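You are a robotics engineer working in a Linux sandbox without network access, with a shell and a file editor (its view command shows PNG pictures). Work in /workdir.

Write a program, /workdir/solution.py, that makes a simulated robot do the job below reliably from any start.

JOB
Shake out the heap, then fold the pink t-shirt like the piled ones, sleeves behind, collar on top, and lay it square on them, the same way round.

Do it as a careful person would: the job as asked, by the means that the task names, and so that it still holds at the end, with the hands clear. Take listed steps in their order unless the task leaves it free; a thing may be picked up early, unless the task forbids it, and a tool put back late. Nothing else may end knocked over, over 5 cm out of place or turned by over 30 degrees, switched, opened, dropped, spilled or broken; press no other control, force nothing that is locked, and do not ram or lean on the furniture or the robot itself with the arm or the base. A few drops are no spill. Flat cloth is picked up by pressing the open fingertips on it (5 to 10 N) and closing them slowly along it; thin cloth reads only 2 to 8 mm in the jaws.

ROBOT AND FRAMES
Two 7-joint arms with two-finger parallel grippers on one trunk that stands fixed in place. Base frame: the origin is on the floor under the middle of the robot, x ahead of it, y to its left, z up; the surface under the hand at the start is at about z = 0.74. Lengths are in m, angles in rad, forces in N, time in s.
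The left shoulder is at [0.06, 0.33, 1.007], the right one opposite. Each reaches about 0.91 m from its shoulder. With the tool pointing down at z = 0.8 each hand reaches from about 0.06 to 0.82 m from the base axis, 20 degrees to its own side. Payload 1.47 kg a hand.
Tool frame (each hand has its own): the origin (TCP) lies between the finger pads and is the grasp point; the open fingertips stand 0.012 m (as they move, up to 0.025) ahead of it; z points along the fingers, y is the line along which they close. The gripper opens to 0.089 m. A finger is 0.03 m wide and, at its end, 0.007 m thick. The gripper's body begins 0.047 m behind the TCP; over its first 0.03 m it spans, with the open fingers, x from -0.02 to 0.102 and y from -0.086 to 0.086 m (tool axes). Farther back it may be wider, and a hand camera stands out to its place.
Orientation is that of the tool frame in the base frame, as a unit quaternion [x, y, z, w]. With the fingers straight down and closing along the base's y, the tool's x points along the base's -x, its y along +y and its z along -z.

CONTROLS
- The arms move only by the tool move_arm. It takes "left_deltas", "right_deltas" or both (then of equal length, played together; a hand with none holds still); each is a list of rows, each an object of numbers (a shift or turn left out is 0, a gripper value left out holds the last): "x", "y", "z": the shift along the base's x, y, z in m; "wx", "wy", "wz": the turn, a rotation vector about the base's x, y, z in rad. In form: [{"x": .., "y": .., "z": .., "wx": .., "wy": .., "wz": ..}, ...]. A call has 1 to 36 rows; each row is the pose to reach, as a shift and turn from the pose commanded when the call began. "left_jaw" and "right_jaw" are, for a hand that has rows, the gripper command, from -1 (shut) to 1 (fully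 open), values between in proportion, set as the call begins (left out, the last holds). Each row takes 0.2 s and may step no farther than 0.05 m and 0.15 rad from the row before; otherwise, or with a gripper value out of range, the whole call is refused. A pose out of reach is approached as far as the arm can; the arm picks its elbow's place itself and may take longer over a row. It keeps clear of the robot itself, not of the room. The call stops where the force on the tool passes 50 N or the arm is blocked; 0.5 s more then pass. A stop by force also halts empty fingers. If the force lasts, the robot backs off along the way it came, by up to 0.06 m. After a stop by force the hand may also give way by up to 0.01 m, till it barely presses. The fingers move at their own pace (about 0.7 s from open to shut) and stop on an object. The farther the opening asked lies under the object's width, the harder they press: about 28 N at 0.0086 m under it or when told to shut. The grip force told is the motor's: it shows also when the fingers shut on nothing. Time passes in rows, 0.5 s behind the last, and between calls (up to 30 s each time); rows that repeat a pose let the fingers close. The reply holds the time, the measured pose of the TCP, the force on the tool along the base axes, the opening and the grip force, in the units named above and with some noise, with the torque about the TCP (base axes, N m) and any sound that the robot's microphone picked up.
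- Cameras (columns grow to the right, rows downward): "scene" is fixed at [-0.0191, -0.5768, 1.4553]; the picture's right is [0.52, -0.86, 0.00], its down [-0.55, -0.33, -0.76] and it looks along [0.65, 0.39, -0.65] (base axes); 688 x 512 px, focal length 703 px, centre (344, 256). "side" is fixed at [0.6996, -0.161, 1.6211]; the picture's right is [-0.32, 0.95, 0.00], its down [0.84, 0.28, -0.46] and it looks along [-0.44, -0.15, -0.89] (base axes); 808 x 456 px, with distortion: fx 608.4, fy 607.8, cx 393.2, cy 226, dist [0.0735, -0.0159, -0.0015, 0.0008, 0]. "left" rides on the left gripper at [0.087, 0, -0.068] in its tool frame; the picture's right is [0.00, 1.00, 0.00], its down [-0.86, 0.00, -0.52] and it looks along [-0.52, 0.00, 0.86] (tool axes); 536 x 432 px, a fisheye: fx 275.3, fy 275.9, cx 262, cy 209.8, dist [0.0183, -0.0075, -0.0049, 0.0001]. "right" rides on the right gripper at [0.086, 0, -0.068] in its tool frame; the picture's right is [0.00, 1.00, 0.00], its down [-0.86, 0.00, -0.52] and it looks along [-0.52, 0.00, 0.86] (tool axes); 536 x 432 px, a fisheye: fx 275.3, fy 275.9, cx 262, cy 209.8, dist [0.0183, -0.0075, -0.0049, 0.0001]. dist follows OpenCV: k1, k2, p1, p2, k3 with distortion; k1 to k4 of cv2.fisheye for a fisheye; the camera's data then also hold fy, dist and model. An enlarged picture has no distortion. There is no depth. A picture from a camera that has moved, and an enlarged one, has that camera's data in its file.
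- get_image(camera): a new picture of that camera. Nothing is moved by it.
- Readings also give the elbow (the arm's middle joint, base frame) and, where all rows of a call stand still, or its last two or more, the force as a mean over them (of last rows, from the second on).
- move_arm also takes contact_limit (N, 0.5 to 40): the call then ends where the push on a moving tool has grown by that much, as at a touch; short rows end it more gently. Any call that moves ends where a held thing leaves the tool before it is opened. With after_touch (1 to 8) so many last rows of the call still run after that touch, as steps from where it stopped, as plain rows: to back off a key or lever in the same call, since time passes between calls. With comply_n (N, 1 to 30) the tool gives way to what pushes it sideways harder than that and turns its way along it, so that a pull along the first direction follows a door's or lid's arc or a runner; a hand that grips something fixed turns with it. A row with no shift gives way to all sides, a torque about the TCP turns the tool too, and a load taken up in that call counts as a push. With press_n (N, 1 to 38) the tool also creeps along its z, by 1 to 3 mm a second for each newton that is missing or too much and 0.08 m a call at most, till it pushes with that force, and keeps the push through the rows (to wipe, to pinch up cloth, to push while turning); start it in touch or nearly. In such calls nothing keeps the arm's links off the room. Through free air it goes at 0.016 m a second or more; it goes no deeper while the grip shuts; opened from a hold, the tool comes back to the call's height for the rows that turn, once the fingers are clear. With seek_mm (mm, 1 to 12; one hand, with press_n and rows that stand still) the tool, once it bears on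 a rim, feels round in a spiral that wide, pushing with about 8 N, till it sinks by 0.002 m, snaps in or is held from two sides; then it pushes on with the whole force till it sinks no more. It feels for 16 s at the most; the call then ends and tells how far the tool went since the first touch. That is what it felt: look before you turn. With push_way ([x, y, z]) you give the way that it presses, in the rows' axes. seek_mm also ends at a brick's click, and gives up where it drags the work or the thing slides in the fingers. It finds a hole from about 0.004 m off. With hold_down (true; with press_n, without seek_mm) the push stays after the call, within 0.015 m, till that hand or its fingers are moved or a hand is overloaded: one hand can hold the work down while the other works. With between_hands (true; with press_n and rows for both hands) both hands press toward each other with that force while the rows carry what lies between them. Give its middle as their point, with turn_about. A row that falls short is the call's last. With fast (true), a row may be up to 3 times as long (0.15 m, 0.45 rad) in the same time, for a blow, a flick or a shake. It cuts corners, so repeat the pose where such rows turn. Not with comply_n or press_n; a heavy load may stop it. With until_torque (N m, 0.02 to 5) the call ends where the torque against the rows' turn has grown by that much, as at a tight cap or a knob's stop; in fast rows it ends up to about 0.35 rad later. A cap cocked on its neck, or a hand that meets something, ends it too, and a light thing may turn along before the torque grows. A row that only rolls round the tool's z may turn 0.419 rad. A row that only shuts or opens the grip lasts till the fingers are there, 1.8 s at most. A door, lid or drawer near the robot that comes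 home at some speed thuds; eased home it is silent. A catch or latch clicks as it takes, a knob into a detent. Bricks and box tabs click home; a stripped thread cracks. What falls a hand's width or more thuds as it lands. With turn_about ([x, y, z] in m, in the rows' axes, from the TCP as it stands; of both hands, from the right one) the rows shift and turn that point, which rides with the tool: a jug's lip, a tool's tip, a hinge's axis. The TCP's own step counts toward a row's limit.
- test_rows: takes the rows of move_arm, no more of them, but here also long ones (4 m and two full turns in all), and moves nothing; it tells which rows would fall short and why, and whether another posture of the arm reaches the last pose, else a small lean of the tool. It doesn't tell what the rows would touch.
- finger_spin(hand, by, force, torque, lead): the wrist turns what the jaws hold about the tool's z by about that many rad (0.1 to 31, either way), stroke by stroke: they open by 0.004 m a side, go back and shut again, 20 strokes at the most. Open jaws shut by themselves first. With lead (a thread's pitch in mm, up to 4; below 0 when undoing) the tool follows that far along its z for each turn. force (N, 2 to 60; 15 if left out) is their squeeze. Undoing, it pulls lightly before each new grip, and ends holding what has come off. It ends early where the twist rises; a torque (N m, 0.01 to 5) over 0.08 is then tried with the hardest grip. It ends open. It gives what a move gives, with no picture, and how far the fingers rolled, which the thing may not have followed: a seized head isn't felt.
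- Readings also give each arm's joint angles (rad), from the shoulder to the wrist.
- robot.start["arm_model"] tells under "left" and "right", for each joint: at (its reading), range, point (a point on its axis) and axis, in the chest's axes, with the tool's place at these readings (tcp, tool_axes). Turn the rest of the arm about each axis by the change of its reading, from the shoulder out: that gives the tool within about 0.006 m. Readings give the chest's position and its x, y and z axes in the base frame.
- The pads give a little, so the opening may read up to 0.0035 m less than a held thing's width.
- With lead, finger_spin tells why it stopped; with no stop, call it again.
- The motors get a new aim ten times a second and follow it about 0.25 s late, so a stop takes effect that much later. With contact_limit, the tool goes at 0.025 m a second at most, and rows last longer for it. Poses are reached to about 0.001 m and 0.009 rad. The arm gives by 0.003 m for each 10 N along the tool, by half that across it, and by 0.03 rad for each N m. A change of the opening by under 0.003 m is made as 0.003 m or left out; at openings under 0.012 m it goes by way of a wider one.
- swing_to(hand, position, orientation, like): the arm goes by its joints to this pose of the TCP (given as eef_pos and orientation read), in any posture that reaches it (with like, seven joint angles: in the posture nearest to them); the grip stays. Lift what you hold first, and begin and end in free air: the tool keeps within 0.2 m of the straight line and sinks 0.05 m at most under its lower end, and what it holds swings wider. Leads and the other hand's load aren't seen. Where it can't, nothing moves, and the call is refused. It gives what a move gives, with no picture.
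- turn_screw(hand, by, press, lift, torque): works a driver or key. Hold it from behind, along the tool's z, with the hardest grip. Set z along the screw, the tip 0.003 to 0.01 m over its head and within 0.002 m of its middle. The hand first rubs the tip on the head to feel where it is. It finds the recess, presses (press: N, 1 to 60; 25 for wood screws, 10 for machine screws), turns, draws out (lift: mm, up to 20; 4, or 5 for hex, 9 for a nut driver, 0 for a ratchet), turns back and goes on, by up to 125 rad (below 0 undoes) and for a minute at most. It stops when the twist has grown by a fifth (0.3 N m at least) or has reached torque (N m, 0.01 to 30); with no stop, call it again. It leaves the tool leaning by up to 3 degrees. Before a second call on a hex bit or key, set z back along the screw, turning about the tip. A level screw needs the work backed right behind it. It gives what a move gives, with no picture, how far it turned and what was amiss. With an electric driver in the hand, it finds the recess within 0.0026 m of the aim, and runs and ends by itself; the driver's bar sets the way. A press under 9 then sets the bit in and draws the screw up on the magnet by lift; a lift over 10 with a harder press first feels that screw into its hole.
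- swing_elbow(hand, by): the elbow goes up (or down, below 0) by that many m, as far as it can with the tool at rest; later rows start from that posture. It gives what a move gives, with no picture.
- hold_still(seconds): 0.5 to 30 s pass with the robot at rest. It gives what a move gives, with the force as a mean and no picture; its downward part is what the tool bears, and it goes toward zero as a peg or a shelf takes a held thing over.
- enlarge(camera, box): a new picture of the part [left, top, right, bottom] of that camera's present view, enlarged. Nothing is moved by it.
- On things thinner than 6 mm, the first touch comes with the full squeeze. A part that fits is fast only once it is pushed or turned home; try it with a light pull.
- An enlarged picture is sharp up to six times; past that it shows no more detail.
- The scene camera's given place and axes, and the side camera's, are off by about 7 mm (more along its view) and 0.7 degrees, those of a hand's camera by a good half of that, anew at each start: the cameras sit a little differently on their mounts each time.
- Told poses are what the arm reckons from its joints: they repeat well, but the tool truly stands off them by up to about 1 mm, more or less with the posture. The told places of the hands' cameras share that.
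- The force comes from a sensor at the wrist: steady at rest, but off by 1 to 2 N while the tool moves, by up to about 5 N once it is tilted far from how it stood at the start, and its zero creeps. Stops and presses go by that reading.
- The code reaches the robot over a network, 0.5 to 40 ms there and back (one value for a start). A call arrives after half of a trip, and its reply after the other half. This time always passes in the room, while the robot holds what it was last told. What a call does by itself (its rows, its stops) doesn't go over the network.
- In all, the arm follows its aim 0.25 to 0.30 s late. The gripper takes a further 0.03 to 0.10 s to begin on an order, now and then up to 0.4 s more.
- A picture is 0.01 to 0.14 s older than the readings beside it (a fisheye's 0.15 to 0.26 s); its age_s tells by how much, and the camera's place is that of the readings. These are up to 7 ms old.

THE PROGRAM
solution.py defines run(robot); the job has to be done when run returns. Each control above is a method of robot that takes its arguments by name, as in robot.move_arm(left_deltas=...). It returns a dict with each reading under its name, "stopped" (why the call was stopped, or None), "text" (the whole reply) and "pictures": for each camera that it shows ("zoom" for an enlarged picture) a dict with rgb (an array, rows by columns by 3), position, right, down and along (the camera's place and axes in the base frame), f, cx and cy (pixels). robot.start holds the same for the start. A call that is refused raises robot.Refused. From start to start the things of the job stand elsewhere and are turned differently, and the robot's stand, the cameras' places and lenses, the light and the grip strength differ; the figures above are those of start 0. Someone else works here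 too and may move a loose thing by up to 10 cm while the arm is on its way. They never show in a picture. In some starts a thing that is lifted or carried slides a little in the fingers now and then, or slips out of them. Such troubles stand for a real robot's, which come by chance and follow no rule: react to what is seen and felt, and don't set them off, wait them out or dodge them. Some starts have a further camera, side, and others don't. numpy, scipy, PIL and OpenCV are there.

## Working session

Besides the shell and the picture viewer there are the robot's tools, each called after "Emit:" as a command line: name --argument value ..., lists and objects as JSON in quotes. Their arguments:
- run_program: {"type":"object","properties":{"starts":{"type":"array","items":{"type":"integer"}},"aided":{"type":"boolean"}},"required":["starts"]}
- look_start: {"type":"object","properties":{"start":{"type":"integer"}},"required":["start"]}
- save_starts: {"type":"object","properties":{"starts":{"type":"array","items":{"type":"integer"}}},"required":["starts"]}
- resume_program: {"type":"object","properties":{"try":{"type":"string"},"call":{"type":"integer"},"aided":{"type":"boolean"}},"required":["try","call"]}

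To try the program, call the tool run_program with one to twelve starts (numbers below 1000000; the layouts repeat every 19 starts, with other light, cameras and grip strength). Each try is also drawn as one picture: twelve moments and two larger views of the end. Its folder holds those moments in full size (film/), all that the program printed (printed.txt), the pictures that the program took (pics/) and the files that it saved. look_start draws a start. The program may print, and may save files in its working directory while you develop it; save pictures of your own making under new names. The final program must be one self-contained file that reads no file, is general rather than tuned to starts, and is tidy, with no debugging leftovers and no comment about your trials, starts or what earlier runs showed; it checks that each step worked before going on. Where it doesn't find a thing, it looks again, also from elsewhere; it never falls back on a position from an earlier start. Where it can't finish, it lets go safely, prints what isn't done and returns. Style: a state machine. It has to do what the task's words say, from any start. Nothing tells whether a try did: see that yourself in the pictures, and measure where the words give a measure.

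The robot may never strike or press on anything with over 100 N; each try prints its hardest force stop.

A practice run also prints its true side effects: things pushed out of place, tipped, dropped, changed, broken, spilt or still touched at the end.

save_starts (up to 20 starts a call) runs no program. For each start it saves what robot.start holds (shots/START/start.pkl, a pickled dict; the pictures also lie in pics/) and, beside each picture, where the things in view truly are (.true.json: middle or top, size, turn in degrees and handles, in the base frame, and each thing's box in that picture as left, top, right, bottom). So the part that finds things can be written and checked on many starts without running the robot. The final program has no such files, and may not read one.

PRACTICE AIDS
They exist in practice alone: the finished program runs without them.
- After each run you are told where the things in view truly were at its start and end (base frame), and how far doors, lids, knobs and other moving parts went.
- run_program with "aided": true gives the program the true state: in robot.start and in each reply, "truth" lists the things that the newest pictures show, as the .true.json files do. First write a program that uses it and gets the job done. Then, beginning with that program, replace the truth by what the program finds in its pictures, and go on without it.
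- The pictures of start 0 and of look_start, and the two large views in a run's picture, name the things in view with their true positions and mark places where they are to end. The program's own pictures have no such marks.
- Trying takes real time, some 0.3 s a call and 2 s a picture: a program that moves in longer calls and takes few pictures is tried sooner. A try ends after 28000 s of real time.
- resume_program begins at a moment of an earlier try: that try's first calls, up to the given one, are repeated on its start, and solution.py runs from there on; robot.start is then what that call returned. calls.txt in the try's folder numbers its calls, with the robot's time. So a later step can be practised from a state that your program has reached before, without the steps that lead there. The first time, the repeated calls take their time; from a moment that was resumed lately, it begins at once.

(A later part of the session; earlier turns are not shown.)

```bash
cd /workdir; cat arms.py; cat tracks.py
```

```text
import itertools
import math

import cv2
import numpy as np
from scipy import ndimage
from scipy.spatial.transform import Rotation

HANDS = ("left", "right")
OTHER = {"left": "right", "right": "left"}
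SHOULDER = {"left": np.array([0.06, 0.33, 1.007]), "right": np.array([0.06, -0.33, 1.007])}
TABLE_Z = 0.74
TIP = 0.025                 # the shut fingertips stand this far ahead of the TCP
FULL_GAP = 0.0888
FINGER_WIDTH = 0.03
CAMERA = (0.087, 0, -0.093)               # a hand's camera, in tool axes from the fingertips
UPPER_ARM, FOREARM = 0.2977, 0.351
REACH = 0.628               # shoulder to wrist, a little short of the stretched arm
CLEAR = 0.012               # least room between the two arms
BODY_X, BODY_Z = 0.125, 1.07              # the front and the top of the arms' bases
ELBOW_ROOM = 0.115          # the elbow's housing reaches this far to the right of its joint

# Balls that enclose a hand, in tool axes from the fingertips: x, y, z, radius.
HAND_BALLS = np.array([
    [0, 0, -0.03, 0.026], [0, 0.035, -0.075, 0.028], [0, -0.035, -0.075, 0.028],
    [0, 0.025, -0.125, 0.045], [0, -0.025, -0.125, 0.045], [0.087, 0, -0.093, 0.027],
    [0.06, 0, -0.125, 0.02], [-0.04, 0, -0.125, 0.025], [0, 0, -0.17, 0.052],
    [0, 0, -0.22, 0.056], [0, 0, -0.275, 0.056]])
ELBOW = len(HAND_BALLS) + 5
RADII = np.r_[HAND_BALLS[:, 3], 0.07, 0.07, 0.075, 0.075, 0.08, 0.08, 0.08, 0.08, 0.085, 0.075]
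LEANS = np.array([(x, y) for x in np.arange(-10, 11) for y in np.arange(-10, 11)
                  if math.hypot(x, y) <= 10.5]) * 0.15


class Trouble(Exception):
    """A step did not work; the state machine lets go and looks again."""


# ---------------------------------------------------------------- geometry
# A pose is [x, y, z, lean x, lean y, spin]: the place of the fingertips, the way and angle
# by which the fingers point off the vertical, and the heading of the camera's side.
# A station is a dict of poses by hand; a track is one hand's list of wished poses.

def wrap(angle):
    return (angle + np.pi) % (2 * np.pi) - np.pi


def unit(angle):
    return np.array([math.cos(angle), math.sin(angle)])


def heading(v):
    return math.atan2(v[1], v[0])


def norm(v):
    return float(np.linalg.norm(v))


def normed(v):
    return np.asarray(v) / max(norm(v), 1e-9)


def across(v):
    return np.array([-v[1], v[0]])


def bearing(hand, point):
    return heading(np.asarray(point)[:2] - SHOULDER[hand][:2])


def distance_from(hand, point):
    return norm(np.asarray(point)[:2] - SHOULDER[hand][:2])


def tilt_of(lean):
    lean = np.asarray(lean)
    return Rotation.from_rotvec(np.stack([lean[..., 1], -lean[..., 0], 0 * lean[..., 0]], -1))


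def rotation_of(pose):
    spin = pose[..., 5]
    upright = Rotation.from_quat(np.stack([np.cos(spin / 2), np.sin(spin / 2), 0 * spin, 0 * spin], -1))
    return tilt_of(pose[..., 3:5]) * upright


def tcp_of(pose):
    return pose[..., :3] - rotation_of(pose).apply([0, 0, TIP])


def pose_at(point, height, spin=0.0, lean=(0, 0)):
    return np.r_[point[:2], TABLE_Z + height, lean, spin]


def shifted(pose, by):
    return pose + np.r_[by, 0, 0, 0]


def raised(station, by):
    return {hand: shifted(pose, (0, 0, by)) for hand, pose in station.items()}


def backed(station, height):
    """The station drawn back along the fingers till it is that much higher."""
    tools = {hand: rotation_of(pose).apply([0, 0, 1.0]) for hand, pose in station.items()}
    return {hand: shifted(pose, height * tools[hand] / tools[hand][2]) for hand, pose in station.items()}


def widened(station, by):
    """The station with its two hands that much farther apart."""
    return {hand: shifted(pose, np.r_[by / 2 * normed((pose - station[OTHER[hand]])[:2]), 0])
            for hand, pose in station.items()}


def span_of(station):
    return norm((station["left"] - station["right"])[:2]) if len(station) == 2 else np.inf


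class Box:
    """A level rectangle. Places on it are (s, t): from its middle along its way and to the left."""

    def __init__(self, middle, way, length, width):
        self.middle, self.way, self.length, self.width = np.asarray(middle), way, length, width

    def at(self, s, t=0.0):
        return self.middle + s * self.way + t * across(self.way)

    def local(self, points):
        return (points - self.middle) @ self.way, (points - self.middle) @ across(self.way)

    def distance(self, points):
        s, t = self.local(points)
        return np.hypot(np.maximum(np.abs(s) - self.length / 2, 0), np.maximum(np.abs(t) - self.width / 2, 0))

    def corners(self):
        signs = np.array([[1, 1], [1, -1], [-1, -1], [-1, 1]]) / 2
        return self.middle + signs @ np.array([self.length * self.way, self.width * across(self.way)])

    def gap_to(self, other):
        return min(a.distance(np.vstack([b.corners(), b.middle])).min() for a, b in ((self, other), (other, self)))

    def slid(self, side, length, turn):
        """The box after an arc that sets out by the angle side off its way."""
        start = heading(self.way)
        chord = length * np.sinc(turn / (2 * np.pi)) * unit(start + side + turn / 2)
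        return Box(self.middle + chord, unit(start + turn), self.length, self.width)

    def carried(self, before, after):
        """The box after it has gone along with another."""
        turn = heading(after.way) - heading(before.way)
        return Box(after.at(*before.local(self.middle)), unit(heading(self.way) + turn), self.length, self.width)

    def offset_from(self, other):
        return norm(self.middle - other.middle) + 0.1 * norm(self.way - other.way)


# ---------------------------------------------------------------- planning

def arm_balls(hand, poses):
    """Balls round hand and arm, elbow up, and the stretch from shoulder to wrist, for each pose."""
    axes = rotation_of(poses).as_matrix()
    centres = poses[:, None, :3] + np.einsum("nij,mj->nmi", axes, HAND_BALLS[:, :3])
    tool = axes[:, :, 2]
    top = poses[:, :3] - (0.247 + TIP) * tool - SHOULDER[hand]
    offset = np.cross(tool, np.cross([0, 0, 1.0], top))
    wrist = top - 0.076 * offset / np.linalg.norm(offset, axis=1, keepdims=True)
    stretch = np.linalg.norm(wrist, axis=1, keepdims=True)
    line = wrist / stretch
    span = np.minimum(stretch, UPPER_ARM + FOREARM)
    foot = (UPPER_ARM ** 2 - FOREARM ** 2 + span ** 2) / (2 * span)
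    upward = np.array([0, 0, 1.0]) - line * line[:, 2:]
    upward /= np.linalg.norm(upward, axis=1, keepdims=True)
    elbow = foot * line + np.sqrt(np.maximum(UPPER_ARM ** 2 - foot ** 2, 0)) * upward
    links = [wrist + (elbow - wrist) * k for k in np.linspace(0, 1, 6)] + [elbow * k for k in (0.7, 0.35, 0)]
    links.append(elbow * 0 + [0, 0, -0.12])
    centres = np.concatenate([centres, np.stack(links, 1) + SHOULDER[hand]], 1)
    return centres, stretch[:, 0]


def room_between(left, right):
    """Least distance between the arms' balls; the leading axes broadcast."""
    square = ((left ** 2).sum(-1)[..., :, None] + (right ** 2).sum(-1)[..., None, :]
              - 2 * left @ np.swapaxes(right, -1, -2))
    return (np.sqrt(np.maximum(square, 0)) - RADII[:, None] - RADII).min((-1, -2))


def off_body(centres):
    """How far the hand's balls keep off the robot's body."""
    beyond = np.maximum(centres[..., :len(HAND_BALLS), ::2] - [BODY_X, BODY_Z], 0)
    return (np.linalg.norm(beyond, axis=-1) - HAND_BALLS[:, 3]).min(-1)


def best_first(options):
    return sorted(options, key=lambda option: option[0])


def wound(hand, track):
    """The track with its spins wound to the middle of the last joint's range, and what that costs."""
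    off = track[:, 5] - np.array([bearing(hand, pose) for pose in track])
    turns = round((off.max() + off.min()) / (4 * np.pi)) * 2 * np.pi
    worst = np.abs(off - turns).max()
    if worst > 2.85:
        raise Trouble("the wrist does not turn that far")
    return track - [0, 0, 0, 0, 0, turns], 0.25 * max(worst - 1.5, 0) ** 2


class Room:
    """What is known of table and pile, and poses that keep clear of them. A wall may stand at the right."""

    def __init__(self):
        self.near, self.right, self.left = 0.2, -np.inf, np.inf
        self.pile, self.pile_height = None, 0.0

    def parks(self):
        return {"left": pose_at((0.36, 0.40), 0.31), "right": pose_at((0.36, max(-0.46, self.right + 0.2)), 0.31)}

    def on_table(self, points, margin):
        x, y = np.atleast_2d(points).T
        return bool(np.all((x > self.near + margin) & (y > self.right + margin) & (y < self.left - margin)))

    def off_wall(self, centres):
        return (centres[..., 1] - RADII).min(-1) - self.right

    def fit(self, hand, poses, mind_pile=True):
        """Which of the poses the arm reaches with nothing but its fingers touching; its balls; its stretch."""
        centres, stretch = arm_balls(hand, poses)
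        body, heights = centres[:, 1:], centres[:, 1:, 2] - TABLE_Z
        good = ((stretch < REACH) & (stretch > 0.17) & (self.off_wall(centres) > 0.005) & (off_body(centres) > 0.025)
                & ((heights - RADII[1:]).min(1) > np.minimum(poses[:, 2] - TABLE_Z, 0.05) + 0.012))
        if self.pile and mind_pile:
            gaps = np.hypot(self.pile.distance(body[..., :2]), np.maximum(heights - self.pile_height, 0))
            good &= (gaps > RADII[1:] - 0.01).all(1)
        return good, centres, stretch

    def lean_options(self, hand, wish, pinching, before, count=45):
        """The fitting leans nearest to the wish. A pinch leans only so that both fingers touch alike."""
        if pinching:
            leans = np.arange(-0.8, 0.81, 0.05)[:, None] * unit(wish[5])
        else:
            leans = wish[3:5] + np.vstack([LEANS, LEANS / 3])
        poses = np.tile(wish, (len(leans), 1))
        poses[:, 3:5] = leans
        good, centres, stretch = self.fit(hand, poses)
        good &= np.hypot(*leans.T) < 1.6
        cost = ((leans - wish[3:5]) ** 2).sum(1) + 200 * np.maximum(stretch - REACH + 0.015, 0) ** 2
        if before:
            cost += 0.3 * ((leans - before[hand][3:5]) ** 2).sum(1)
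        order = np.flatnonzero(good)[np.argsort(cost[good])]
        if len(order) == 0:
            raise Trouble("a place is out of reach")
        if len(order) > count:
            order = np.r_[order[:10], order[10:(count - 10) * 8:8]]
        return poses[order], centres[order], cost[order]

    def settle(self, wishes, pinching=False, before=None):
        """A station at the wished places that is in reach and keeps the arms apart, and its cost."""
        options = {hand: self.lean_options(hand, wish, pinching, before) for hand, wish in wishes.items()}
        if len(options) == 1:
            (hand, (poses, _, cost)), = options.items()
            return {hand: poses[0]}, cost[0]
        (left, left_balls, left_cost), (right, right_balls, right_cost) = (options[hand] for hand in HANDS)
        if room_between(left_balls[0], right_balls[0]) > CLEAR + 0.025:
            return {"left": left[0], "right": right[0]}, left_cost[0] + right_cost[0]
        room = room_between(left_balls[:, None], right_balls[None])
        cost = left_cost[:, None] + right_cost + 600 * np.maximum(CLEAR + 0.025 - room, 0) ** 2
        cost[room < CLEAR + 0.01] = np.inf
        i, j = np.unravel_index(np.argmin(cost), cost.shape)
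        if np.isinf(cost[i, j]):
            raise Trouble("the arms would meet")
        return {"left": left[i], "right": right[j]}, cost[i, j]

    def settle_way(self, wishes, before=None):
        way, total = [], 0.0
        for wish in wishes:
            before, cost = self.settle(wish, before=before)
            way.append(before)
            total += cost
        return way, total / len(way)

    def plan(self, hands, tracks):
        """How the hands pinch at the head of their tracks and follow them: (cost, [above, pinch, ...]) or None."""
        if any(distance_from(hand, pose) > 0.9 for hand, track in zip(hands, tracks) for pose in track):
            return None
        try:
            tracks, costs = zip(*map(wound, hands, tracks))
            wishes = [dict(zip(hands, poses)) for poses in zip(*tracks)]
            pinch, pinch_cost = self.settle(wishes[0], pinching=True)
            above, _ = self.settle(raised(widened(pinch, 0.08) if span_of(pinch) < 0.15 else pinch, 0.09))
            way, way_cost = self.settle_way(wishes[1:], pinch)
        except Trouble:
            return None
        return pinch_cost + way_cost + sum(costs), [above, pinch, *way]

    def plans(self, tracks):
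        """The plans for all ways of giving the tracks to the hands and of turning their cameras, the best first."""
        plans = [self.plan(hands, [np.array(track) + [0, 0, 0, 0, 0, flip] for track, flip in zip(tracks, flips)])
                 for hands in itertools.permutations(HANDS, len(tracks))
                 for flips in itertools.product((0, np.pi), repeat=len(tracks))]
        return best_first(filter(None, plans))


# ---------------------------------------------------------------- moving

def rows_through(stations, step, turn):
    """Evenly paced poses along the stations (an array: station, hand, pose), the first left out."""
    tcps = tcp_of(stations.reshape(-1, 6)).reshape(*stations.shape[:2], 3)
    shifts = np.linalg.norm(np.diff(tcps, axis=0), axis=2)
    turns = np.linalg.norm(np.diff(stations[..., 3:], axis=0), axis=2) * (1 + 0.3 * np.hypot(*stations[..., 3:5].T).max())
    clock = np.r_[0, np.cumsum(np.maximum(shifts / step, turns / turn).max(1) + 1e-6)]
    times = np.linspace(0, clock[-1], math.ceil(clock[-1]) + 1)[1:]
    flat = stations.reshape(len(stations), -1)
    return np.stack([np.interp(times, clock, column) for column in flat.T], 1).reshape(len(times), -1, 6)


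def unwound(rotations):
    """Rotation vectors that grow steadily from nothing, also past half a turn."""
    quats = rotations.as_quat()
    before = np.vstack([[0, 0, 0, 1], quats[:-1]])
    quats *= np.cumprod(np.copysign(1, (quats * before).sum(1)))[:, None]
    sines = np.linalg.norm(quats[:, :3], axis=1, keepdims=True) + 1e-12
    return quats[:, :3] / sines * 2 * np.arctan2(sines, quats[:, 3:])


class Joints:
    """Foretells one arm's postures: its controller follows the tool with the least motion of the joints."""

    def __init__(self, start, hand):
        model, chest = start["arm_model"][hand], np.array(start["chest axes"])
        self.zero, self.ranges = np.array(model["at"]), np.array(model["range"])
        self.points = np.array([*model["point"], model["tcp"]]) @ chest + start["chest position"]
        self.axes = np.array([*model["axis"], *model["tool_axes"]]) @ chest

    def frames(self, angles):
        """The joints' points with the TCP, and their axes with the tool's."""
        points, axes = self.points.copy(), self.axes.copy()
        turns = Rotation.from_rotvec(self.axes[:7] * (angles - self.zero)[:, None]).as_matrix()
        for k in reversed(range(7)):
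            points[k:] = (points[k:] - points[k]) @ turns[k].T + points[k]
< truncated lines 339-424 >
...   return all(spare.min() > min(margin, spare[0] - 0.003) for spare in spares)

    def deltas(self, rows, hands):
        arguments = {}
        for hand in hands:
            now, poses = self.pose(hand), rows[:, HANDS.index(hand)]
            turns = unwound(rotation_of(poses) * rotation_of(now).inv())
            arguments[hand + "_deltas"] = [dict(zip(("x", "y", "z", "wx", "wy", "wz"), map(float, row)))
                                           for row in np.c_[tcp_of(poses) - tcp_of(now), turns]]
        return arguments

    def elbow_cost(self, hand, angles, poses):
        """How far the elbow leaves the upright along the poses and nears the wall, from the posture on."""
        joints, wall = self.joints[hand], self.room.right + ELBOW_ROOM
        postures = joints.following(angles, poses)
        elbows = joints.elbows(postures)
        stray = np.linalg.norm(elbows - arm_balls(hand, poses)[0][:, ELBOW], axis=1).max()
        if elbows[:, 1].min() < min(wall + 0.01, self.readings[hand + "_elbow"][1] - 0.003):
            return np.inf
        return (max(stray - 0.13, 0) + 5 * max(wall + 0.04 - elbows[:, 1].min(), 0)
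                + 0.05 * max(np.abs(postures[:, 2]).max() - 1.2, 0))

    def mind_elbow(self, hand, poses):
        """Twists the arm, if need be, so that its elbow stays up and off the wall along the poses. Tells if it will."""
        joints, pose = self.joints[hand], self.pose(hand)
        angles, upright = np.array(self.readings[hand + "_joint angles"]), arm_balls(hand, pose[None])[0][0, ELBOW]
        options = [(self.elbow_cost(hand, angles, poses) - 0.02, [])]
        for twist in (0, 0.5, -0.5, 1, -1, math.copysign(2.7, angles[2])):
            if best_first(options)[0][0] <= 0:
                break
            postures = joints.twisting(angles, pose, twist)
            elbows = joints.elbows(postures)
            strays = np.linalg.norm(elbows - upright, axis=1)
            if (joints.allow(postures) and strays.max() < max(strays[0] + 0.02, 0.17)
                    and elbows[:, 1].min() > min(self.room.right + ELBOW_ROOM + 0.02, elbows[0, 1] - 0.003)):
                options.append((self.elbow_cost(hand, postures[-1], poses), postures[1:]))
        cost, postures = best_first(options)[0]
        try:
            for posture in postures:
                self.call("swing_to", hand=hand, position=tcp_of(pose).tolist(),
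                          orientation=rotation_of(pose).as_quat().tolist(), like=posture.tolist())
        except Trouble:
            cost = self.elbow_cost(hand, np.array(self.readings[hand + "_joint angles"]), poses)
        return cost < np.inf

    def prepare(self, stations):
        """Whether the arms can go through the stations; sets their elbows for that."""
        rows = rows_through(self.table_of(stations), 0.05, 0.15)
        steps = rows[::-math.ceil(len(rows) / 36)][::-1]
        return (self.is_clear(rows, 0) and all(self.mind_elbow(hand, rows[:, i]) for i, hand in enumerate(HANDS))
                and "fall short" not in self.call("test_rows", **self.deltas(steps, HANDS))["text"])

    def play(self, rows, hands, gaps=None, **options):
        """Plays the rows. Returns whether a wanted touch ended them; other stops are Trouble."""
        if not self.is_clear(rows, -0.008):
            raise Trouble("the way is not clear")
        jaws = {hand + "_jaw": min(2 * gap / FULL_GAP - 1, 1.0) for hand, gap in (gaps or {}).items()}
        for part in np.array_split(rows, math.ceil(len(rows) / 36)):
            stopped = self.call("move_arm", **self.deltas(part, hands), **jaws, **options)["stopped"]
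            if stopped and "contact_limit" in options:
                return True
            if stopped:
                raise Trouble(stopped)
            for hand in hands:
                miss = norm(self.pose(hand)[:3] - part[-1, HANDS.index(hand), :3])
                if miss > 0.02 and "press_n" not in options:
                    raise Trouble(f"the {hand} arm fell short by {miss:.3f} m")
        return False

    def move(self, *stations, step=0.047, turn=0.14, rest=0, **options):
        rows = rows_through(self.table_of(stations), step, turn)
        rows = np.concatenate([rows] + [rows[-1:]] * rest)
        return self.play(rows, [hand for hand in HANDS if any(hand in station for station in stations)], **options)

    def stay(self, hands, count=1, **options):
        self.move(self.poses(hands), rest=count - 1, **options)

    def travel(self, goal, gap=FULL_GAP, rest=0):
        """Takes empty hands to the goal, and one that it leaves out to its parking place.

        Arms that are in each other's way first go back along their trail.
        """
        parks = self.room.parks()
        gaps, goal = dict.fromkeys(goal, gap), {**parks, **goal}
        ways = [[goal]] + [[{hand: goal[hand]}, goal] for hand in HANDS]
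        ways += [[{hand: parks[hand]}, {OTHER[hand]: goal[OTHER[hand]]}, goal] for hand in HANDS] + [[parks, goal]]
        for back, way in itertools.product(range(len(self.trail) + 1), ways):
            way = self.trail[:back] + way
            if self.prepare(way):
                self.move(*way, step=0.09, turn=0.3, rest=rest, gaps=gaps, fast=True)
                self.trail = []
                return
        raise Trouble("the arms block each other's way")

    def take(self, plans, gap=0.035, slack=0.01, force=7, least=0.0):
        """Pinches the cloth by the first plan that the arms can follow. Returns the rest of that plan.

        A pinch that reads less than least has missed some layers and is made again.
        """
        for _, (above, pinch, *way) in plans[:5]:
            self.travel(above, gap)
            if self.prepare([pinch, *way]):
                break
        else:
            raise Trouble("the arms cannot follow any plan")
        pile, top = self.room.pile, TABLE_Z + self.room.pile_height
        for pose in pinch.values():
            if pile.distance(pose[:2]) < 0.04:
                slack = max(slack, top + 0.012 - pose[2])
        for attempt in range(3):
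            if attempt:
                self.release(backed(pinch, slack + 0.03), gap=gap)
            self.move(backed(pinch, slack), step=0.03)
            self.stay(pinch, 2 + round(slack / 0.0032), press_n=force + attempt)
            self.stay(pinch, gaps=dict.fromkeys(pinch, 0), press_n=force + attempt)
            if min(map(self.gap, pinch)) >= least:
                break
        self.misses += 1
        self.check_hold(pinch)
        self.misses = 0
        return way

    def check_hold(self, hands):
        if not all(self.holds(hand) for hand in hands):
            raise Trouble("a hand holds no cloth")

    def carry(self, *stations, **options):
        self.move(*stations, **options)
        high = [station for station in stations if min(pose[2] for pose in station.values()) > TABLE_Z + 0.11]
        self.trail = high[::-1] + self.trail
        self.check_hold(stations[-1])

    def shake(self, high, count):
        """Flicks the hanging cloth down and up."""
        low = raised(high, -0.08)
        self.play(self.table_of([low, low, high, high] * count)[1:], list(high), fast=True)
        self.check_hold(high)

    def release(self, *exits, gap=0.028):
        self.stay(exits[0], gaps=dict.fromkeys(exits[0], gap))
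        self.move(*exits)
from see import *
import copy

# ---------------------------------------------------------------- tracks

SHIRT_LENGTH, BODY_WIDTH, SHIRT_SPAN = 0.44, 0.32, 0.46
STRIP_EDGE = (0.0115, -0.0085)            # the strip's edges off the pile's, as a line in s: it opens as it hangs
UNROLL = 0.012              # the first side fold rolls outward by this much while the second is made
SECOND_FOLD = (-0.015, 0.002)             # the second is pinched off the wanted edge by this line in s
FOLD_DRIFT = 0.003          # and both come to lie this far to the left of where they are pinched
END_SHIFT = 0.017           # the cross fold is let go this far inside the pile's edge
GRIP = 0.048                # and is pinched this far from the middle on both sides, where the flaps end
STACK_TILTS = (0.3, 0.0, -0.2)            # how the fingers may lean, tips toward the collar, to let it go
BARE_LEANS = (0.0, -0.1, -0.2, -0.3)      # how the fingers may lean, tips first, to slide the bare pile
LOADED_LEANS = (0.15, 0.05)               # and to slide it without touching the shirt on top
ARCS = [(side, length, turn) for side in np.arange(4) * np.pi / 2 for length in np.arange(0.01, 0.62, 0.015)
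        for turn in np.arange(-0.7, 0.71, 0.07) if abs(turn) <= length / 0.35]


def pair_tracks(points, path, spin):
    """Two tracks about a path of (middle, height, turn) or (middle, height, turn, lean)."""
    half = (points[0] - points[1]) / 2
    return [[pose_at(middle + side * norm(half) * unit(heading(half) + turn), height, spin + turn, *lean)
             for middle, height, turn, *lean in path] for side in (1, -1)]


def line_track(point, inward, spin, height, end, way, length):
    """One point is lifted till all hangs from it, and drawn down along the way to the end."""
    start = end - length * way
    over = (point + 0.1 * inward + start) / 2
    path = [(point, height + 0.003), (point + 0.04 * inward, 0.18), (point + 0.1 * inward, 0.36), (over, 0.56),
            (start, 0.51), (end - 0.55 * length * way, 0.25), (end - 0.15 * length * way, 0.05), (end, 0.015),
            (end, 0.1)]
    return [pose_at(at, rise, spin) for at, rise in path]


def sleeve_tracks(points, spin, end):
    """Two ends are lifted, turned across the robot's front and drawn away from it till their middle is at end."""
    middle, ahead = points.mean(0), unit(0)
    turn = wrap(2 * (np.pi / 2 - heading(points[0] - points[1]))) / 2
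    path = [(middle, 0.003, 0), (middle, 0.12, 0), (end - 0.2 * ahead, 0.44, turn), (end - 0.38 * ahead, 0.37, turn),
            (end - 0.2 * ahead, 0.17, turn), (end - 0.06 * ahead, 0.04, turn), (end, 0.012, turn), (end, 0.1, turn)]
    return pair_tracks(points, path, spin)


def lay_tracks(points, outward, end, way):
    """Two points of the hem are lifted till the shirt hangs, and drawn along the way till their middle is at end.

    The hem leads, so the same face stays up as outward is turned onto the way.
    """
    middle, hang, turn = points.mean(0), SHIRT_LENGTH - 0.02, wrap(heading(way) - heading(outward))
    first, start = middle - 0.15 * outward, end - (hang + 0.04) * way
    path = [(middle, 0.003, 0), (middle - 0.04 * outward, 0.12, 0), (first, 0.33, 0), (first, hang + 0.09, 0)]
    path += [(first + (start - first) * k, hang + 0.05 - 0.04 * k, turn * k) for k in (0.33, 0.67, 1)]
    path += [(end - 0.27 * way, 0.22, turn), (end - 0.08 * way, 0.04, turn), (end, 0.012, turn), (end, 0.1, turn)]
    return pair_tracks(points, path, heading(points[0] - points[1]) + np.pi / 2)


def tuck_tracks(points, inward):
    """Two points of a fold line rise till the flap hangs free, and come down so that it trails under."""
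    middle, top, lean = points.mean(0), 0.165, 0.4 * inward
    path = [(0, 0.003, 0), (0.06 * top, 0.4 * top, 0), (0.3 * top, 0.78 * top, 0), (0.72 * top, top, 0),
            (0.62 * top, 0.8 * top, 0), (0.22 * top, 0.42 * top, 0.5), (-0.005, 0.03, 1), (-0.016, 0.012, 1),
            (-0.03, 0.03, 1), (-0.035, 0.1, 1)]
    return pair_tracks(points, [(middle + by * inward, height, 0, k * lean) for by, height, k in path],
                       heading(inward) + np.pi / 2)


def stack_tracks(points, way, pile, height, tilt):
    """The strip is lifted by its cross fold and drawn over the pile from the collar's end, the hem underneath.

    The hands stand close, so they lean apart, the cameras outward.
    """
    middle, turn = points.mean(0), wrap(heading(pile.way) - heading(way))
    end, hang, lean = pile.at(END_SHIFT - pile.length / 2), pile.length, tilt * pile.way
    start, top = end + (hang + 0.01) * pile.way, height + hang + 0.03
    path = [(middle, 0.003, 0), (middle, 0.1, 0), (middle, top, 0), ((middle + start) / 2, top, turn / 2),
            (start, top, turn), (start, top - 0.05, turn),
            (end + 0.5 * hang * pile.way, height + 0.45 * hang, turn, lean / 2),
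            (end + 0.025 * pile.way, height + 0.035, turn, lean), (end, height + 0.018, turn, lean),
            (end - 0.015 * pile.way, height + 0.036, turn, lean), (end - 0.015 * pile.way, height + 0.07, turn, lean),
            (end + 0.03 * pile.way, height + 0.13, turn, lean)]
    left, right = np.array(pair_tracks(points, path, heading(across(way))))
    apart = (left - right)[:, :2] / norm(points[0] - points[1])
    for track, side, lean in ((left, 1, 0.25), (right, -1, 0.15)):
        track[:, 3:5] -= side * lean * apart
        track[-1, :2] += side * 0.03 * apart[-1]
    right[:, 5] += np.pi
    return left, right


def push_track(pile, side, length, turn, lean):
    """The open fingers, leaning tips first, set down behind the pile, slide it along an arc and draw back."""
    behind = (pile.length if abs(math.cos(side)) > 0.5 else pile.width) / 2 + FINGER_WIDTH / 2
    track = []
    for k, extra in [(0, 0.022), *((k, 0) for k in np.linspace(0, 1, 9)), (1, 0.015)]:
        box = pile.slid(side, k * length, k * turn)
        way = heading(pile.way) + side + k * turn
        track.append(pose_at(box.middle - (behind + extra) * unit(way), 0.0, way, lean * unit(way)))
    return np.array(track)


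def push_way(room, pile, arc, leans):
    """The right hand's track for that arc, or None if hand or pile would not keep to the table and in reach."""
    side, length, turn = arc
    if not all(room.on_table(pile.slid(side, k * length, k * turn).corners(), -0.025) for k in (0.5, 1)):
        return None
    for lean in leans:
        options = []
        for flip in (np.pi, 0):
            try:
                track, cost = wound("right", push_track(pile, *arc, lean) + [0, 0, 0, 0, 0, flip])
            except Trouble:
                continue
            if room.on_table(track[:, :2], 0.02) and room.fit("right", track, False)[0].all():
                options.append((cost + 0.3 * (flip == 0), track))
        if options:
            return best_first(options)[0][1]
    return None


def strain(points):
    """How far the farther hand has to stretch to hold the two points."""
    return min(max(map(distance_from, hands, points)) for hands in (HANDS, HANDS[::-1]))


def loading_cost(room, pile):
    """How awkward it is for the arms to lay a packet on a pile that stands there."""
    room = copy.copy(room)
    room.pile = pile
    tracks = stack_tracks(np.array([pile.at(0, GRIP), pile.at(0, -GRIP)]), pile.way, pile, room.pile_height, STACK_TILTS[0])
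    try:
        left, right = (wound(hand, track[4::2])[0] for hand, track in zip(HANDS, tracks))
        return room.settle_way([dict(zip(HANDS, poses)) for poses in zip(left, right)])[1]
    except Trouble:
        return np.inf
```

```bash
cd /workdir; sed -n 335,428p arms.py; cat see.py; cat drv.py build.py
```

```text
        points, axes = self.points.copy(), self.axes.copy()
        turns = Rotation.from_rotvec(self.axes[:7] * (angles - self.zero)[:, None]).as_matrix()
        for k in reversed(range(7)):
            points[k:] = (points[k:] - points[k]) @ turns[k].T + points[k]
            axes[k:] = axes[k:] @ turns[k].T
        return points, axes

    def solve(self, angles, pose, twist=None):
        """The nearby posture for the pose; if asked, with the upper arm at that twist."""
        tcp, rotation = tcp_of(pose), rotation_of(pose)
        for _ in range(2):
            points, axes = self.frames(angles)
            miss = np.r_[tcp - points[7], (rotation * Rotation.from_matrix(axes[7:])).as_rotvec()]
            rates = np.vstack([np.cross(axes[:7], points[7] - points[:7]).T, axes[:7].T])
            if twist is not None:
                miss, rates = np.r_[miss, 0.3 * (twist - angles[2])], np.vstack([rates, 0.3 * np.eye(7)[2]])
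            angles = angles + rates.T @ np.linalg.solve(rates @ rates.T + 1e-4 * np.eye(len(miss)), miss)
        return angles

    def following(self, angles, poses):
        """The postures along the poses."""
        return np.array([*itertools.accumulate(poses, self.solve, initial=angles)][1:])

    def elbows(self, postures):
        return np.array([self.frames(angles)[0][3] for angles in postures])

    def allow(self, postures):
        """Whether each posture lies near the one before and within the joints' ranges."""
        return all(np.abs(posture - before).max() < 0.9 and (posture > self.ranges[:, 0] + 0.05).all()
                   and (posture < self.ranges[:, 1] - 0.05).all() for before, posture in zip(postures, postures[1:]))

    def twisting(self, angles, pose, twist):
        """Postures by which the upper arm comes to that twist with the tool at rest."""
        postures = [angles]
        for step in np.linspace(angles[2], twist, 3 * math.ceil(abs(twist - angles[2]) / 0.5) + 1)[1:]:
            postures.append(self.solve(postures[-1], pose, step))
        return postures[::3]


class Arms:
    """Moves both arms through stations."""

    def __init__(self, robot, room):
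        self.robot, self.room = robot, room
        self.readings = dict(robot.start)
        self.joints = {hand: Joints(robot.start, hand) for hand in HANDS}
        self.trail = []             # the high stations through which the cloth was last carried, the latest first
        self.misses = 0             # pinches that have come up empty since the last good one

    def call(self, name, **arguments):
        try:
            reply = getattr(self.robot, name)(**arguments)
        except self.robot.Refused as refusal:
            raise Trouble(f"{name} was refused: {refusal}")
        self.readings.update(reply)
        return reply

    def gap(self, hand):
        return self.readings[hand + "_finger_gap"]

    def holds(self, hand):
        return 0.001 < self.gap(hand) < 0.02

    def pose(self, hand):
        rotation = Rotation.from_quat(self.readings[hand + "_orientation"])
        tool = rotation.apply([0, 0, 1.0])
        tip = self.readings[hand + "_eef_pos"] + TIP * tool
        lean = normed(tool[:2]) * math.atan2(math.hypot(tool[0], tool[1]), -tool[2])
        spin = heading((tilt_of(lean).inv() * rotation).apply([1.0, 0, 0]))
        last_joint = self.readings[hand + "_joint angles"][6] * (1 if hand == "left" else -1)
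        rough = bearing(hand, tip - 0.25 * tool) + last_joint
        return np.r_[tip, lean, rough + wrap(spin - rough)]

    def poses(self, hands=HANDS):
        return {hand: self.pose(hand) for hand in hands}

    def table_of(self, stations):
        """The present poses and the stations as an array; a hand that a station leaves out stays."""
        now, table = self.poses(), []
        for station in [{}, *stations]:
            now = {**now, **station}
            table.append([now[hand] for hand in HANDS])
        return np.array(table)

    def is_clear(self, rows, margin):
        """Whether the rows keep the arms apart and off wall and body, or at least no closer than they are."""
        rows = np.concatenate([self.table_of([]), rows])
        left, right = (arm_balls(hand, rows[:, i])[0] for i, hand in enumerate(HANDS))
        spares = room_between(left, right) - CLEAR, self.room.off_wall(right), off_body(left), off_body(right)
        return all(spare.min() > min(margin, spare[0] - 0.003) for spare in spares)

    def deltas(self, rows, hands):
        arguments = {}
        for hand in hands:
from arms import *

# ---------------------------------------------------------------- seeing

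def project(camera, points):
    """Pixels of the points in a pinhole or fisheye picture, and which of them it shows."""
    rays = points - np.asarray(camera["position"])
    x, y, z = (rays @ np.asarray(camera[axis]) for axis in ("right", "down", "along"))
    off = np.hypot(x, y) + 1e-12
    angle = np.arctan2(off, z)
    if camera.get("model") == "fisheye":
        radius = angle * np.polyval([*camera["dist"][::-1], 1], angle ** 2)
    else:
        radius = np.tan(np.minimum(angle, 1.4))
    column = camera["cx"] + camera["f"] * radius * x / off
    row = camera["cy"] + camera.get("fy", camera["f"]) * radius * y / off
    rows, columns = camera["rgb"].shape[:2]
    shown = (angle < 1.1) & (column > 1) & (column < columns - 2) & (row > 1) & (row < rows - 2)
    return column.astype("f4"), row.astype("f4"), shown


def disc(radius):
    return cv2.getStructuringElement(cv2.MORPH_ELLIPSE, (2 * radius + 1,) * 2)


class TopView:
    """A picture redrawn as seen from straight above on a level plane; columns along x, rows along y."""

    def __init__(self, camera, middle, half, height=0.004, cell=0.0015):
        self.camera, self.cell, self.origin = camera, cell, np.asarray(middle) - half
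        x, y = (np.arange(a, b, cell) for a, b in zip(self.origin, np.asarray(middle) + half))
        self.points = np.stack(np.meshgrid(x, y), -1)
        level = np.full(self.points.shape[:2], TABLE_Z + height)
        column, row, self.shown = project(camera, np.dstack([self.points, level]))
        self.rgb = cv2.remap(np.ascontiguousarray(camera["rgb"]), column, row, cv2.INTER_CUBIC)
        self.log = np.log(cv2.GaussianBlur(self.rgb, (0, 0), 0.8).astype("f4") + 4)
        red, blue = self.log[..., 0] - self.log[..., 1], self.log[..., 2] - self.log[..., 1]
        self.pink = self.shown & (red + blue > 0.36) & (blue > -0.12) & (red - blue > 0.04) & (self.rgb[..., 0] > 35)
        self.teal = self.shown & (red < -0.15) & (blue > -0.3) & (self.rgb[..., 1] > 25)

    def pixels(self, length):
        return max(round(length / self.cell), 1)

    def patch(self, colour, least=0.006):
        """The largest piece of that colour with its holes filled, or None if there is no garment."""
        mask = cv2.morphologyEx(colour.astype("u1"), cv2.MORPH_OPEN, disc(self.pixels(0.003)))
        count, labels, stats, _ = cv2.connectedComponentsWithStats(mask)
        if count < 2 or stats[1:, 4].max() * self.cell ** 2 < least:
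            return None
        joined = cv2.morphologyEx((labels == 1 + np.argmax(stats[1:, 4])).astype("u1"), cv2.MORPH_CLOSE,
                                  disc(self.pixels(0.004)))
        return Patch(self, ndimage.binary_fill_holes(joined))

    def side_edge(self):
        """The y of the table's side, and the x at which that side ends toward the robot; or None."""
        things = ndimage.binary_dilation(self.pink | self.teal, iterations=self.pixels(0.05))
        x, y = self.points[0, :, 0], self.points[:, 0, 1]
        usable = ndimage.binary_erosion(self.shown, iterations=4) & ~things & (x > 0.42)
        colour = np.dstack([self.log[..., 1], 3 * (self.log[..., 2] - self.log[..., 1])])
        fine, coarse = (ndimage.gaussian_filter1d(colour, width, axis=0, order=1) for width in (1.0, 3.0))
        sharp = np.minimum(np.linalg.norm(fine - coarse, axis=2), 0.06)
        profile = ndimage.uniform_filter1d((sharp * usable).sum(1) / np.maximum(usable.sum(1), self.pixels(0.2)), 5)
        if profile.max() < 0.02:
            return None
        edge = y[np.argmax(profile)]
        hue = self.log[..., 2] - self.log[..., 0]
        low, high = (np.median(hue[np.abs(y - edge - by) < 0.015], axis=0) for by in (-0.045, 0.045))
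        contrast = ndimage.median_filter(np.abs(high - low), 5)
        weak = (contrast < 0.4 * np.median(contrast[(x > 0.45) & (x < 0.7)])) & (x < 0.5)
        return edge, x[weak].max() if weak.any() else x[0]


class Patch:
    """A garment in a top view: its points, its outline and its print."""

    def __init__(self, view, mask):
        self.view, self.mask = view, mask
        self.points = view.points[mask]
        self.middle = self.points.mean(0)
        self.area = len(self.points) * view.cell ** 2
        outlines, _ = cv2.findContours(mask.astype("u1"), cv2.RETR_EXTERNAL, cv2.CHAIN_APPROX_NONE)
        self.outline = view.origin + view.cell * max(outlines, key=len)[:, 0]
        self.whole = not (ndimage.binary_dilation(mask, iterations=3) & ~ndimage.binary_erosion(view.shown)).any()
        self.depth = ndimage.distance_transform_edt(mask) * view.cell

    def star(self):
        """The middle of the printed star and the heading of one of its points, or None."""
        hue = self.view.log[..., 0] - self.view.log[..., 1]
        plain = np.median(hue[self.mask])
        printed = (hue / plain < 0.6) & (self.depth > 0.008)
        filled = ndimage.binary_fill_holes(cv2.morphologyEx(printed.astype("u1"), cv2.MORPH_CLOSE,
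                                                            disc(self.view.pixels(0.005))))
        count, labels, stats, _ = cv2.connectedComponentsWithStats(filled.astype("u1"))
        if count < 2 or stats[1:, 4].max() * self.view.cell ** 2 < 0.0015:
            return None
        points = self.view.points[labels == 1 + np.argmax(stats[1:, 4])]
        rays = (points - points.mean(0)) @ [1, 1j]
        return points.mean(0), np.angle((rays ** 5 / (np.abs(rays) + 1e-9) ** 3).sum()) / 5

    def box(self, way):
        """The rectangle round the garment, along the way."""
        s, t = self.outline @ way, self.outline @ across(way)
        return Box((s.max() + s.min()) / 2 * way + (t.max() + t.min()) / 2 * across(way), way, np.ptp(s), np.ptp(t))

    def folded_box(self):
        """The box of a folded shirt, its way toward the collar as the star's top point is; or None."""
        star = self.star()
        if star is None:
            return None
        angle = math.radians(cv2.minAreaRect(self.outline.astype("f4"))[2])
        boxes = [self.box(unit(angle + k * np.pi / 2)) for k in range(4)]
        box = max(boxes, key=lambda box: math.cos(5 * (heading(box.way) - star[1])) + 20 * (box.length - box.width))
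        return self.box(self.midline(box, np.linspace(-0.38, 0.3, 11) * box.length).way)

    def tips(self):
        """The corners that stand out from the middle; far and blunt ones, like a sleeve's end, first."""
        far = np.linalg.norm(self.outline - self.middle, axis=1)
        peaks = self.outline[far == ndimage.maximum_filter1d(far, self.view.pixels(0.12), mode="wrap")]
        filled = [(np.linalg.norm(self.points - tip, axis=1) < 0.025).sum() * self.view.cell ** 2 for tip in peaks]
        return peaks[np.argsort(-np.linalg.norm(peaks - self.middle, axis=1) - 100 * np.array(filled))]

    def inward(self, tip):
        """The way from the tip into the garment."""
        return normed(self.points[np.linalg.norm(self.points - tip, axis=1) < 0.045].mean(0) - tip)

    def sides(self, frame, stations):
        """The t of the garment's right and left edge at each s of the frame."""
        s, t = frame.local(self.points)
        slices = [t[np.abs(s - station) < 0.004] for station in stations]
        return np.array([(part.min(), part.max()) if len(part) else (0, 0) for part in slices]).T

    def midline(self, frame, stations):
        """The frame set on the line that runs midway between the garment's sides at those stations."""
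        slope, offset = np.polyfit(stations, self.sides(frame, stations).mean(0), 1)
        return Box(frame.at(0, offset), unit(heading(frame.way) + math.atan(slope)), 0, 0)

    def ends(self, frame, line):
        """The s at which the garment begins and ends along a line of the frame."""
        s, t = frame.local(self.points)
        s = s[np.abs(t - line) < 0.008]
        if len(s) == 0:
            raise Trouble("the shirt is not where it was")
        return s.min(), s.max()

    def seam(self, near):
        """How dark a stitched line shows just inside the outline, among the near points."""
        depth, light = self.depth[self.mask][near], self.view.log[..., 0][self.mask][near]
        bins = np.round(depth / self.view.cell).astype(int)
        profile = np.bincount(bins, light) / np.maximum(np.bincount(bins), 1)
        first, last, flank = (self.view.pixels(length) for length in (0.009, 0.022, 0.006))
        if len(profile) <= last + flank:
            return 0.0
        return max(min(profile[k - flank:k].max(), profile[k:k + flank + 1].max()) - profile[k]
                   for k in range(first, last + 1))

    def hems(self):
        """Straight edges as long as the hem with the body square behind them: (seam, corners), the best first."""
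        hull = cv2.convexHull(self.outline.astype("f4"))[:, 0]
        found = []
        for angle in np.radians(np.arange(0, 360, 2)):
            inward = unit(angle)
            depth = self.outline @ inward - (hull @ inward).min()
            along = self.outline @ across(inward)
            edge = along[depth < 0.014]
            if not 0.25 < np.ptp(edge) < 0.34 or np.diff(np.sort(edge)).max() > 0.03:
                continue
            corners = self.outline[[np.argmin(depth + along), np.argmin(depth - along)]]
            frame = Box(corners.mean(0), -across(normed(corners[1] - corners[0])), 0, norm(corners[1] - corners[0]))
            right, left = self.sides(frame, (0.04, 0.08, 0.12))
            if (0.25 < frame.width < 0.335 and np.abs(np.r_[left, -right] - frame.width / 2).max() < 0.045
                    and all(norm(frame.middle - other.middle) > 0.05 for _, other in found)):
                s, t = frame.local(self.points)
                found.append((self.seam((s < 0.04) & (np.abs(t) < frame.width / 2 - 0.04)), frame))
        return sorted(found, key=lambda hem: -hem[0])

    def hem(self):
        """A frame at the middle of the hem that points into the shirt, if a stitched one lies straight; or None."""
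        return next((frame for seam, frame in self.hems() if seam > 0.04), None)

    def front(self):
        """If the shirt lies face up at full length, its front bare: a frame at its star that points to the collar."""
        star = self.star()
        if star is None:
            return None
        frames = [Box(star[0], unit(star[1] + k * 2 * np.pi / 5), 0, 0) for k in range(5)]
        frame = min(frames, key=lambda frame: self.ends(frame, 0)[0])
        for _ in range(2):
            frame.way = self.midline(frame, np.linspace(-0.26, -0.07, 9)).way
        s, t = frame.local(self.points)
        for line in (-0.065, 0.065):
            along = s[np.abs(t - line) < 0.01]
            if len(along) == 0 or along.min() > -0.27 or along.max() < 0.105 or np.ptp(along) < 0.405:
                return None
        return frame if self.creased(Box(frame.at(-0.11), frame.way, 0.3, 0.15)) < 0.08 else None

    def creased(self, box):
        """The length of the dark lines in the box, the print left out."""
        shade = cv2.morphologyEx(self.view.log[..., 0], cv2.MORPH_BLACKHAT, disc(self.view.pixels(0.006)))
        star = self.star()
        plain = self.mask & (self.depth > 0.01) & (box.distance(self.view.points) == 0)
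        if star:
            plain &= np.linalg.norm(self.view.points - star[0], axis=2) > 0.066
        count, _, stats, _ = cv2.connectedComponentsWithStats((plain & (shade > 0.11)).astype("u1"))
        lengths = np.hypot(stats[1:, 2], stats[1:, 3]) * self.view.cell
        return lengths[lengths > 0.02].sum()
import sys
sys.path.insert(0,'/workdir')
from dev import *
REJECT={160:1,164:2}; FLIP=(158,163)
def run(robot):
    n=startno(); Job.troubles=8; job.MOST_VISITS[State.DRAW_OUT]=7
    globals()['MOST_PACKETS']=2 if n in REJECT else 1
    f=Job.fault_of; Job.fault_of=lambda s,p: 'forced' if s.visits[State.CHECK]==REJECT.get(n) else f(s,p)
    g=Job.fold_side
    def fold(s):
        if n in FLIP and s.visits[State.FOLD_SIDE]==1:
            c=s.cloth; far=c.front().at(0.0,-0.3); s.corner_to_lift=lambda: c.outline[np.argmin(np.linalg.norm(c.outline-far,axis=1))]
            try: return s.draw_out()
            finally: del s.corner_to_lift
        return g(s)
    Job.fold_side=fold
    guarded(Job(robot).run)
import re
out=[]
head='''"""Shakes out a heaped pink t-shirt, folds it like the piled ones and lays it on the pile.

The shirt is drawn out, shaken between both hands and spread face up. Both sides are folded behind it, and the
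strip is folded across as it is laid on the pile. A pile beyond the reach of the left hand is slid nearer for
that, and back afterwards. After each step the right hand's camera looks, and the next step is picked from that.
"""
import collections
import copy
import enum
'''
for f in ('arms','see','tracks','job'):
    s=open(f+'.py').read()
    s=re.sub(r'^(from (arms|see|tracks) import \*|import (copy|collections|enum))\n','',s,flags=re.M)
    out.append(s.strip('\n'))
open('final.py','w').write(head+'\n\n\n'.join(out)+'\n')
import sys
if len(sys.argv)>1:
    dev=open('dev.py').read().replace('import job\nfrom job import *\n','').replace('job.print=','print=')
    drv=re.sub(r'^(import sys|sys.path.*|from dev import \*)\n','',open(sys.argv[1]).read(),flags=re.M).replace('job.','')
    open('solution.py','w').write(open('final.py').read()+'\n'+dev+'\n'+drv)
```

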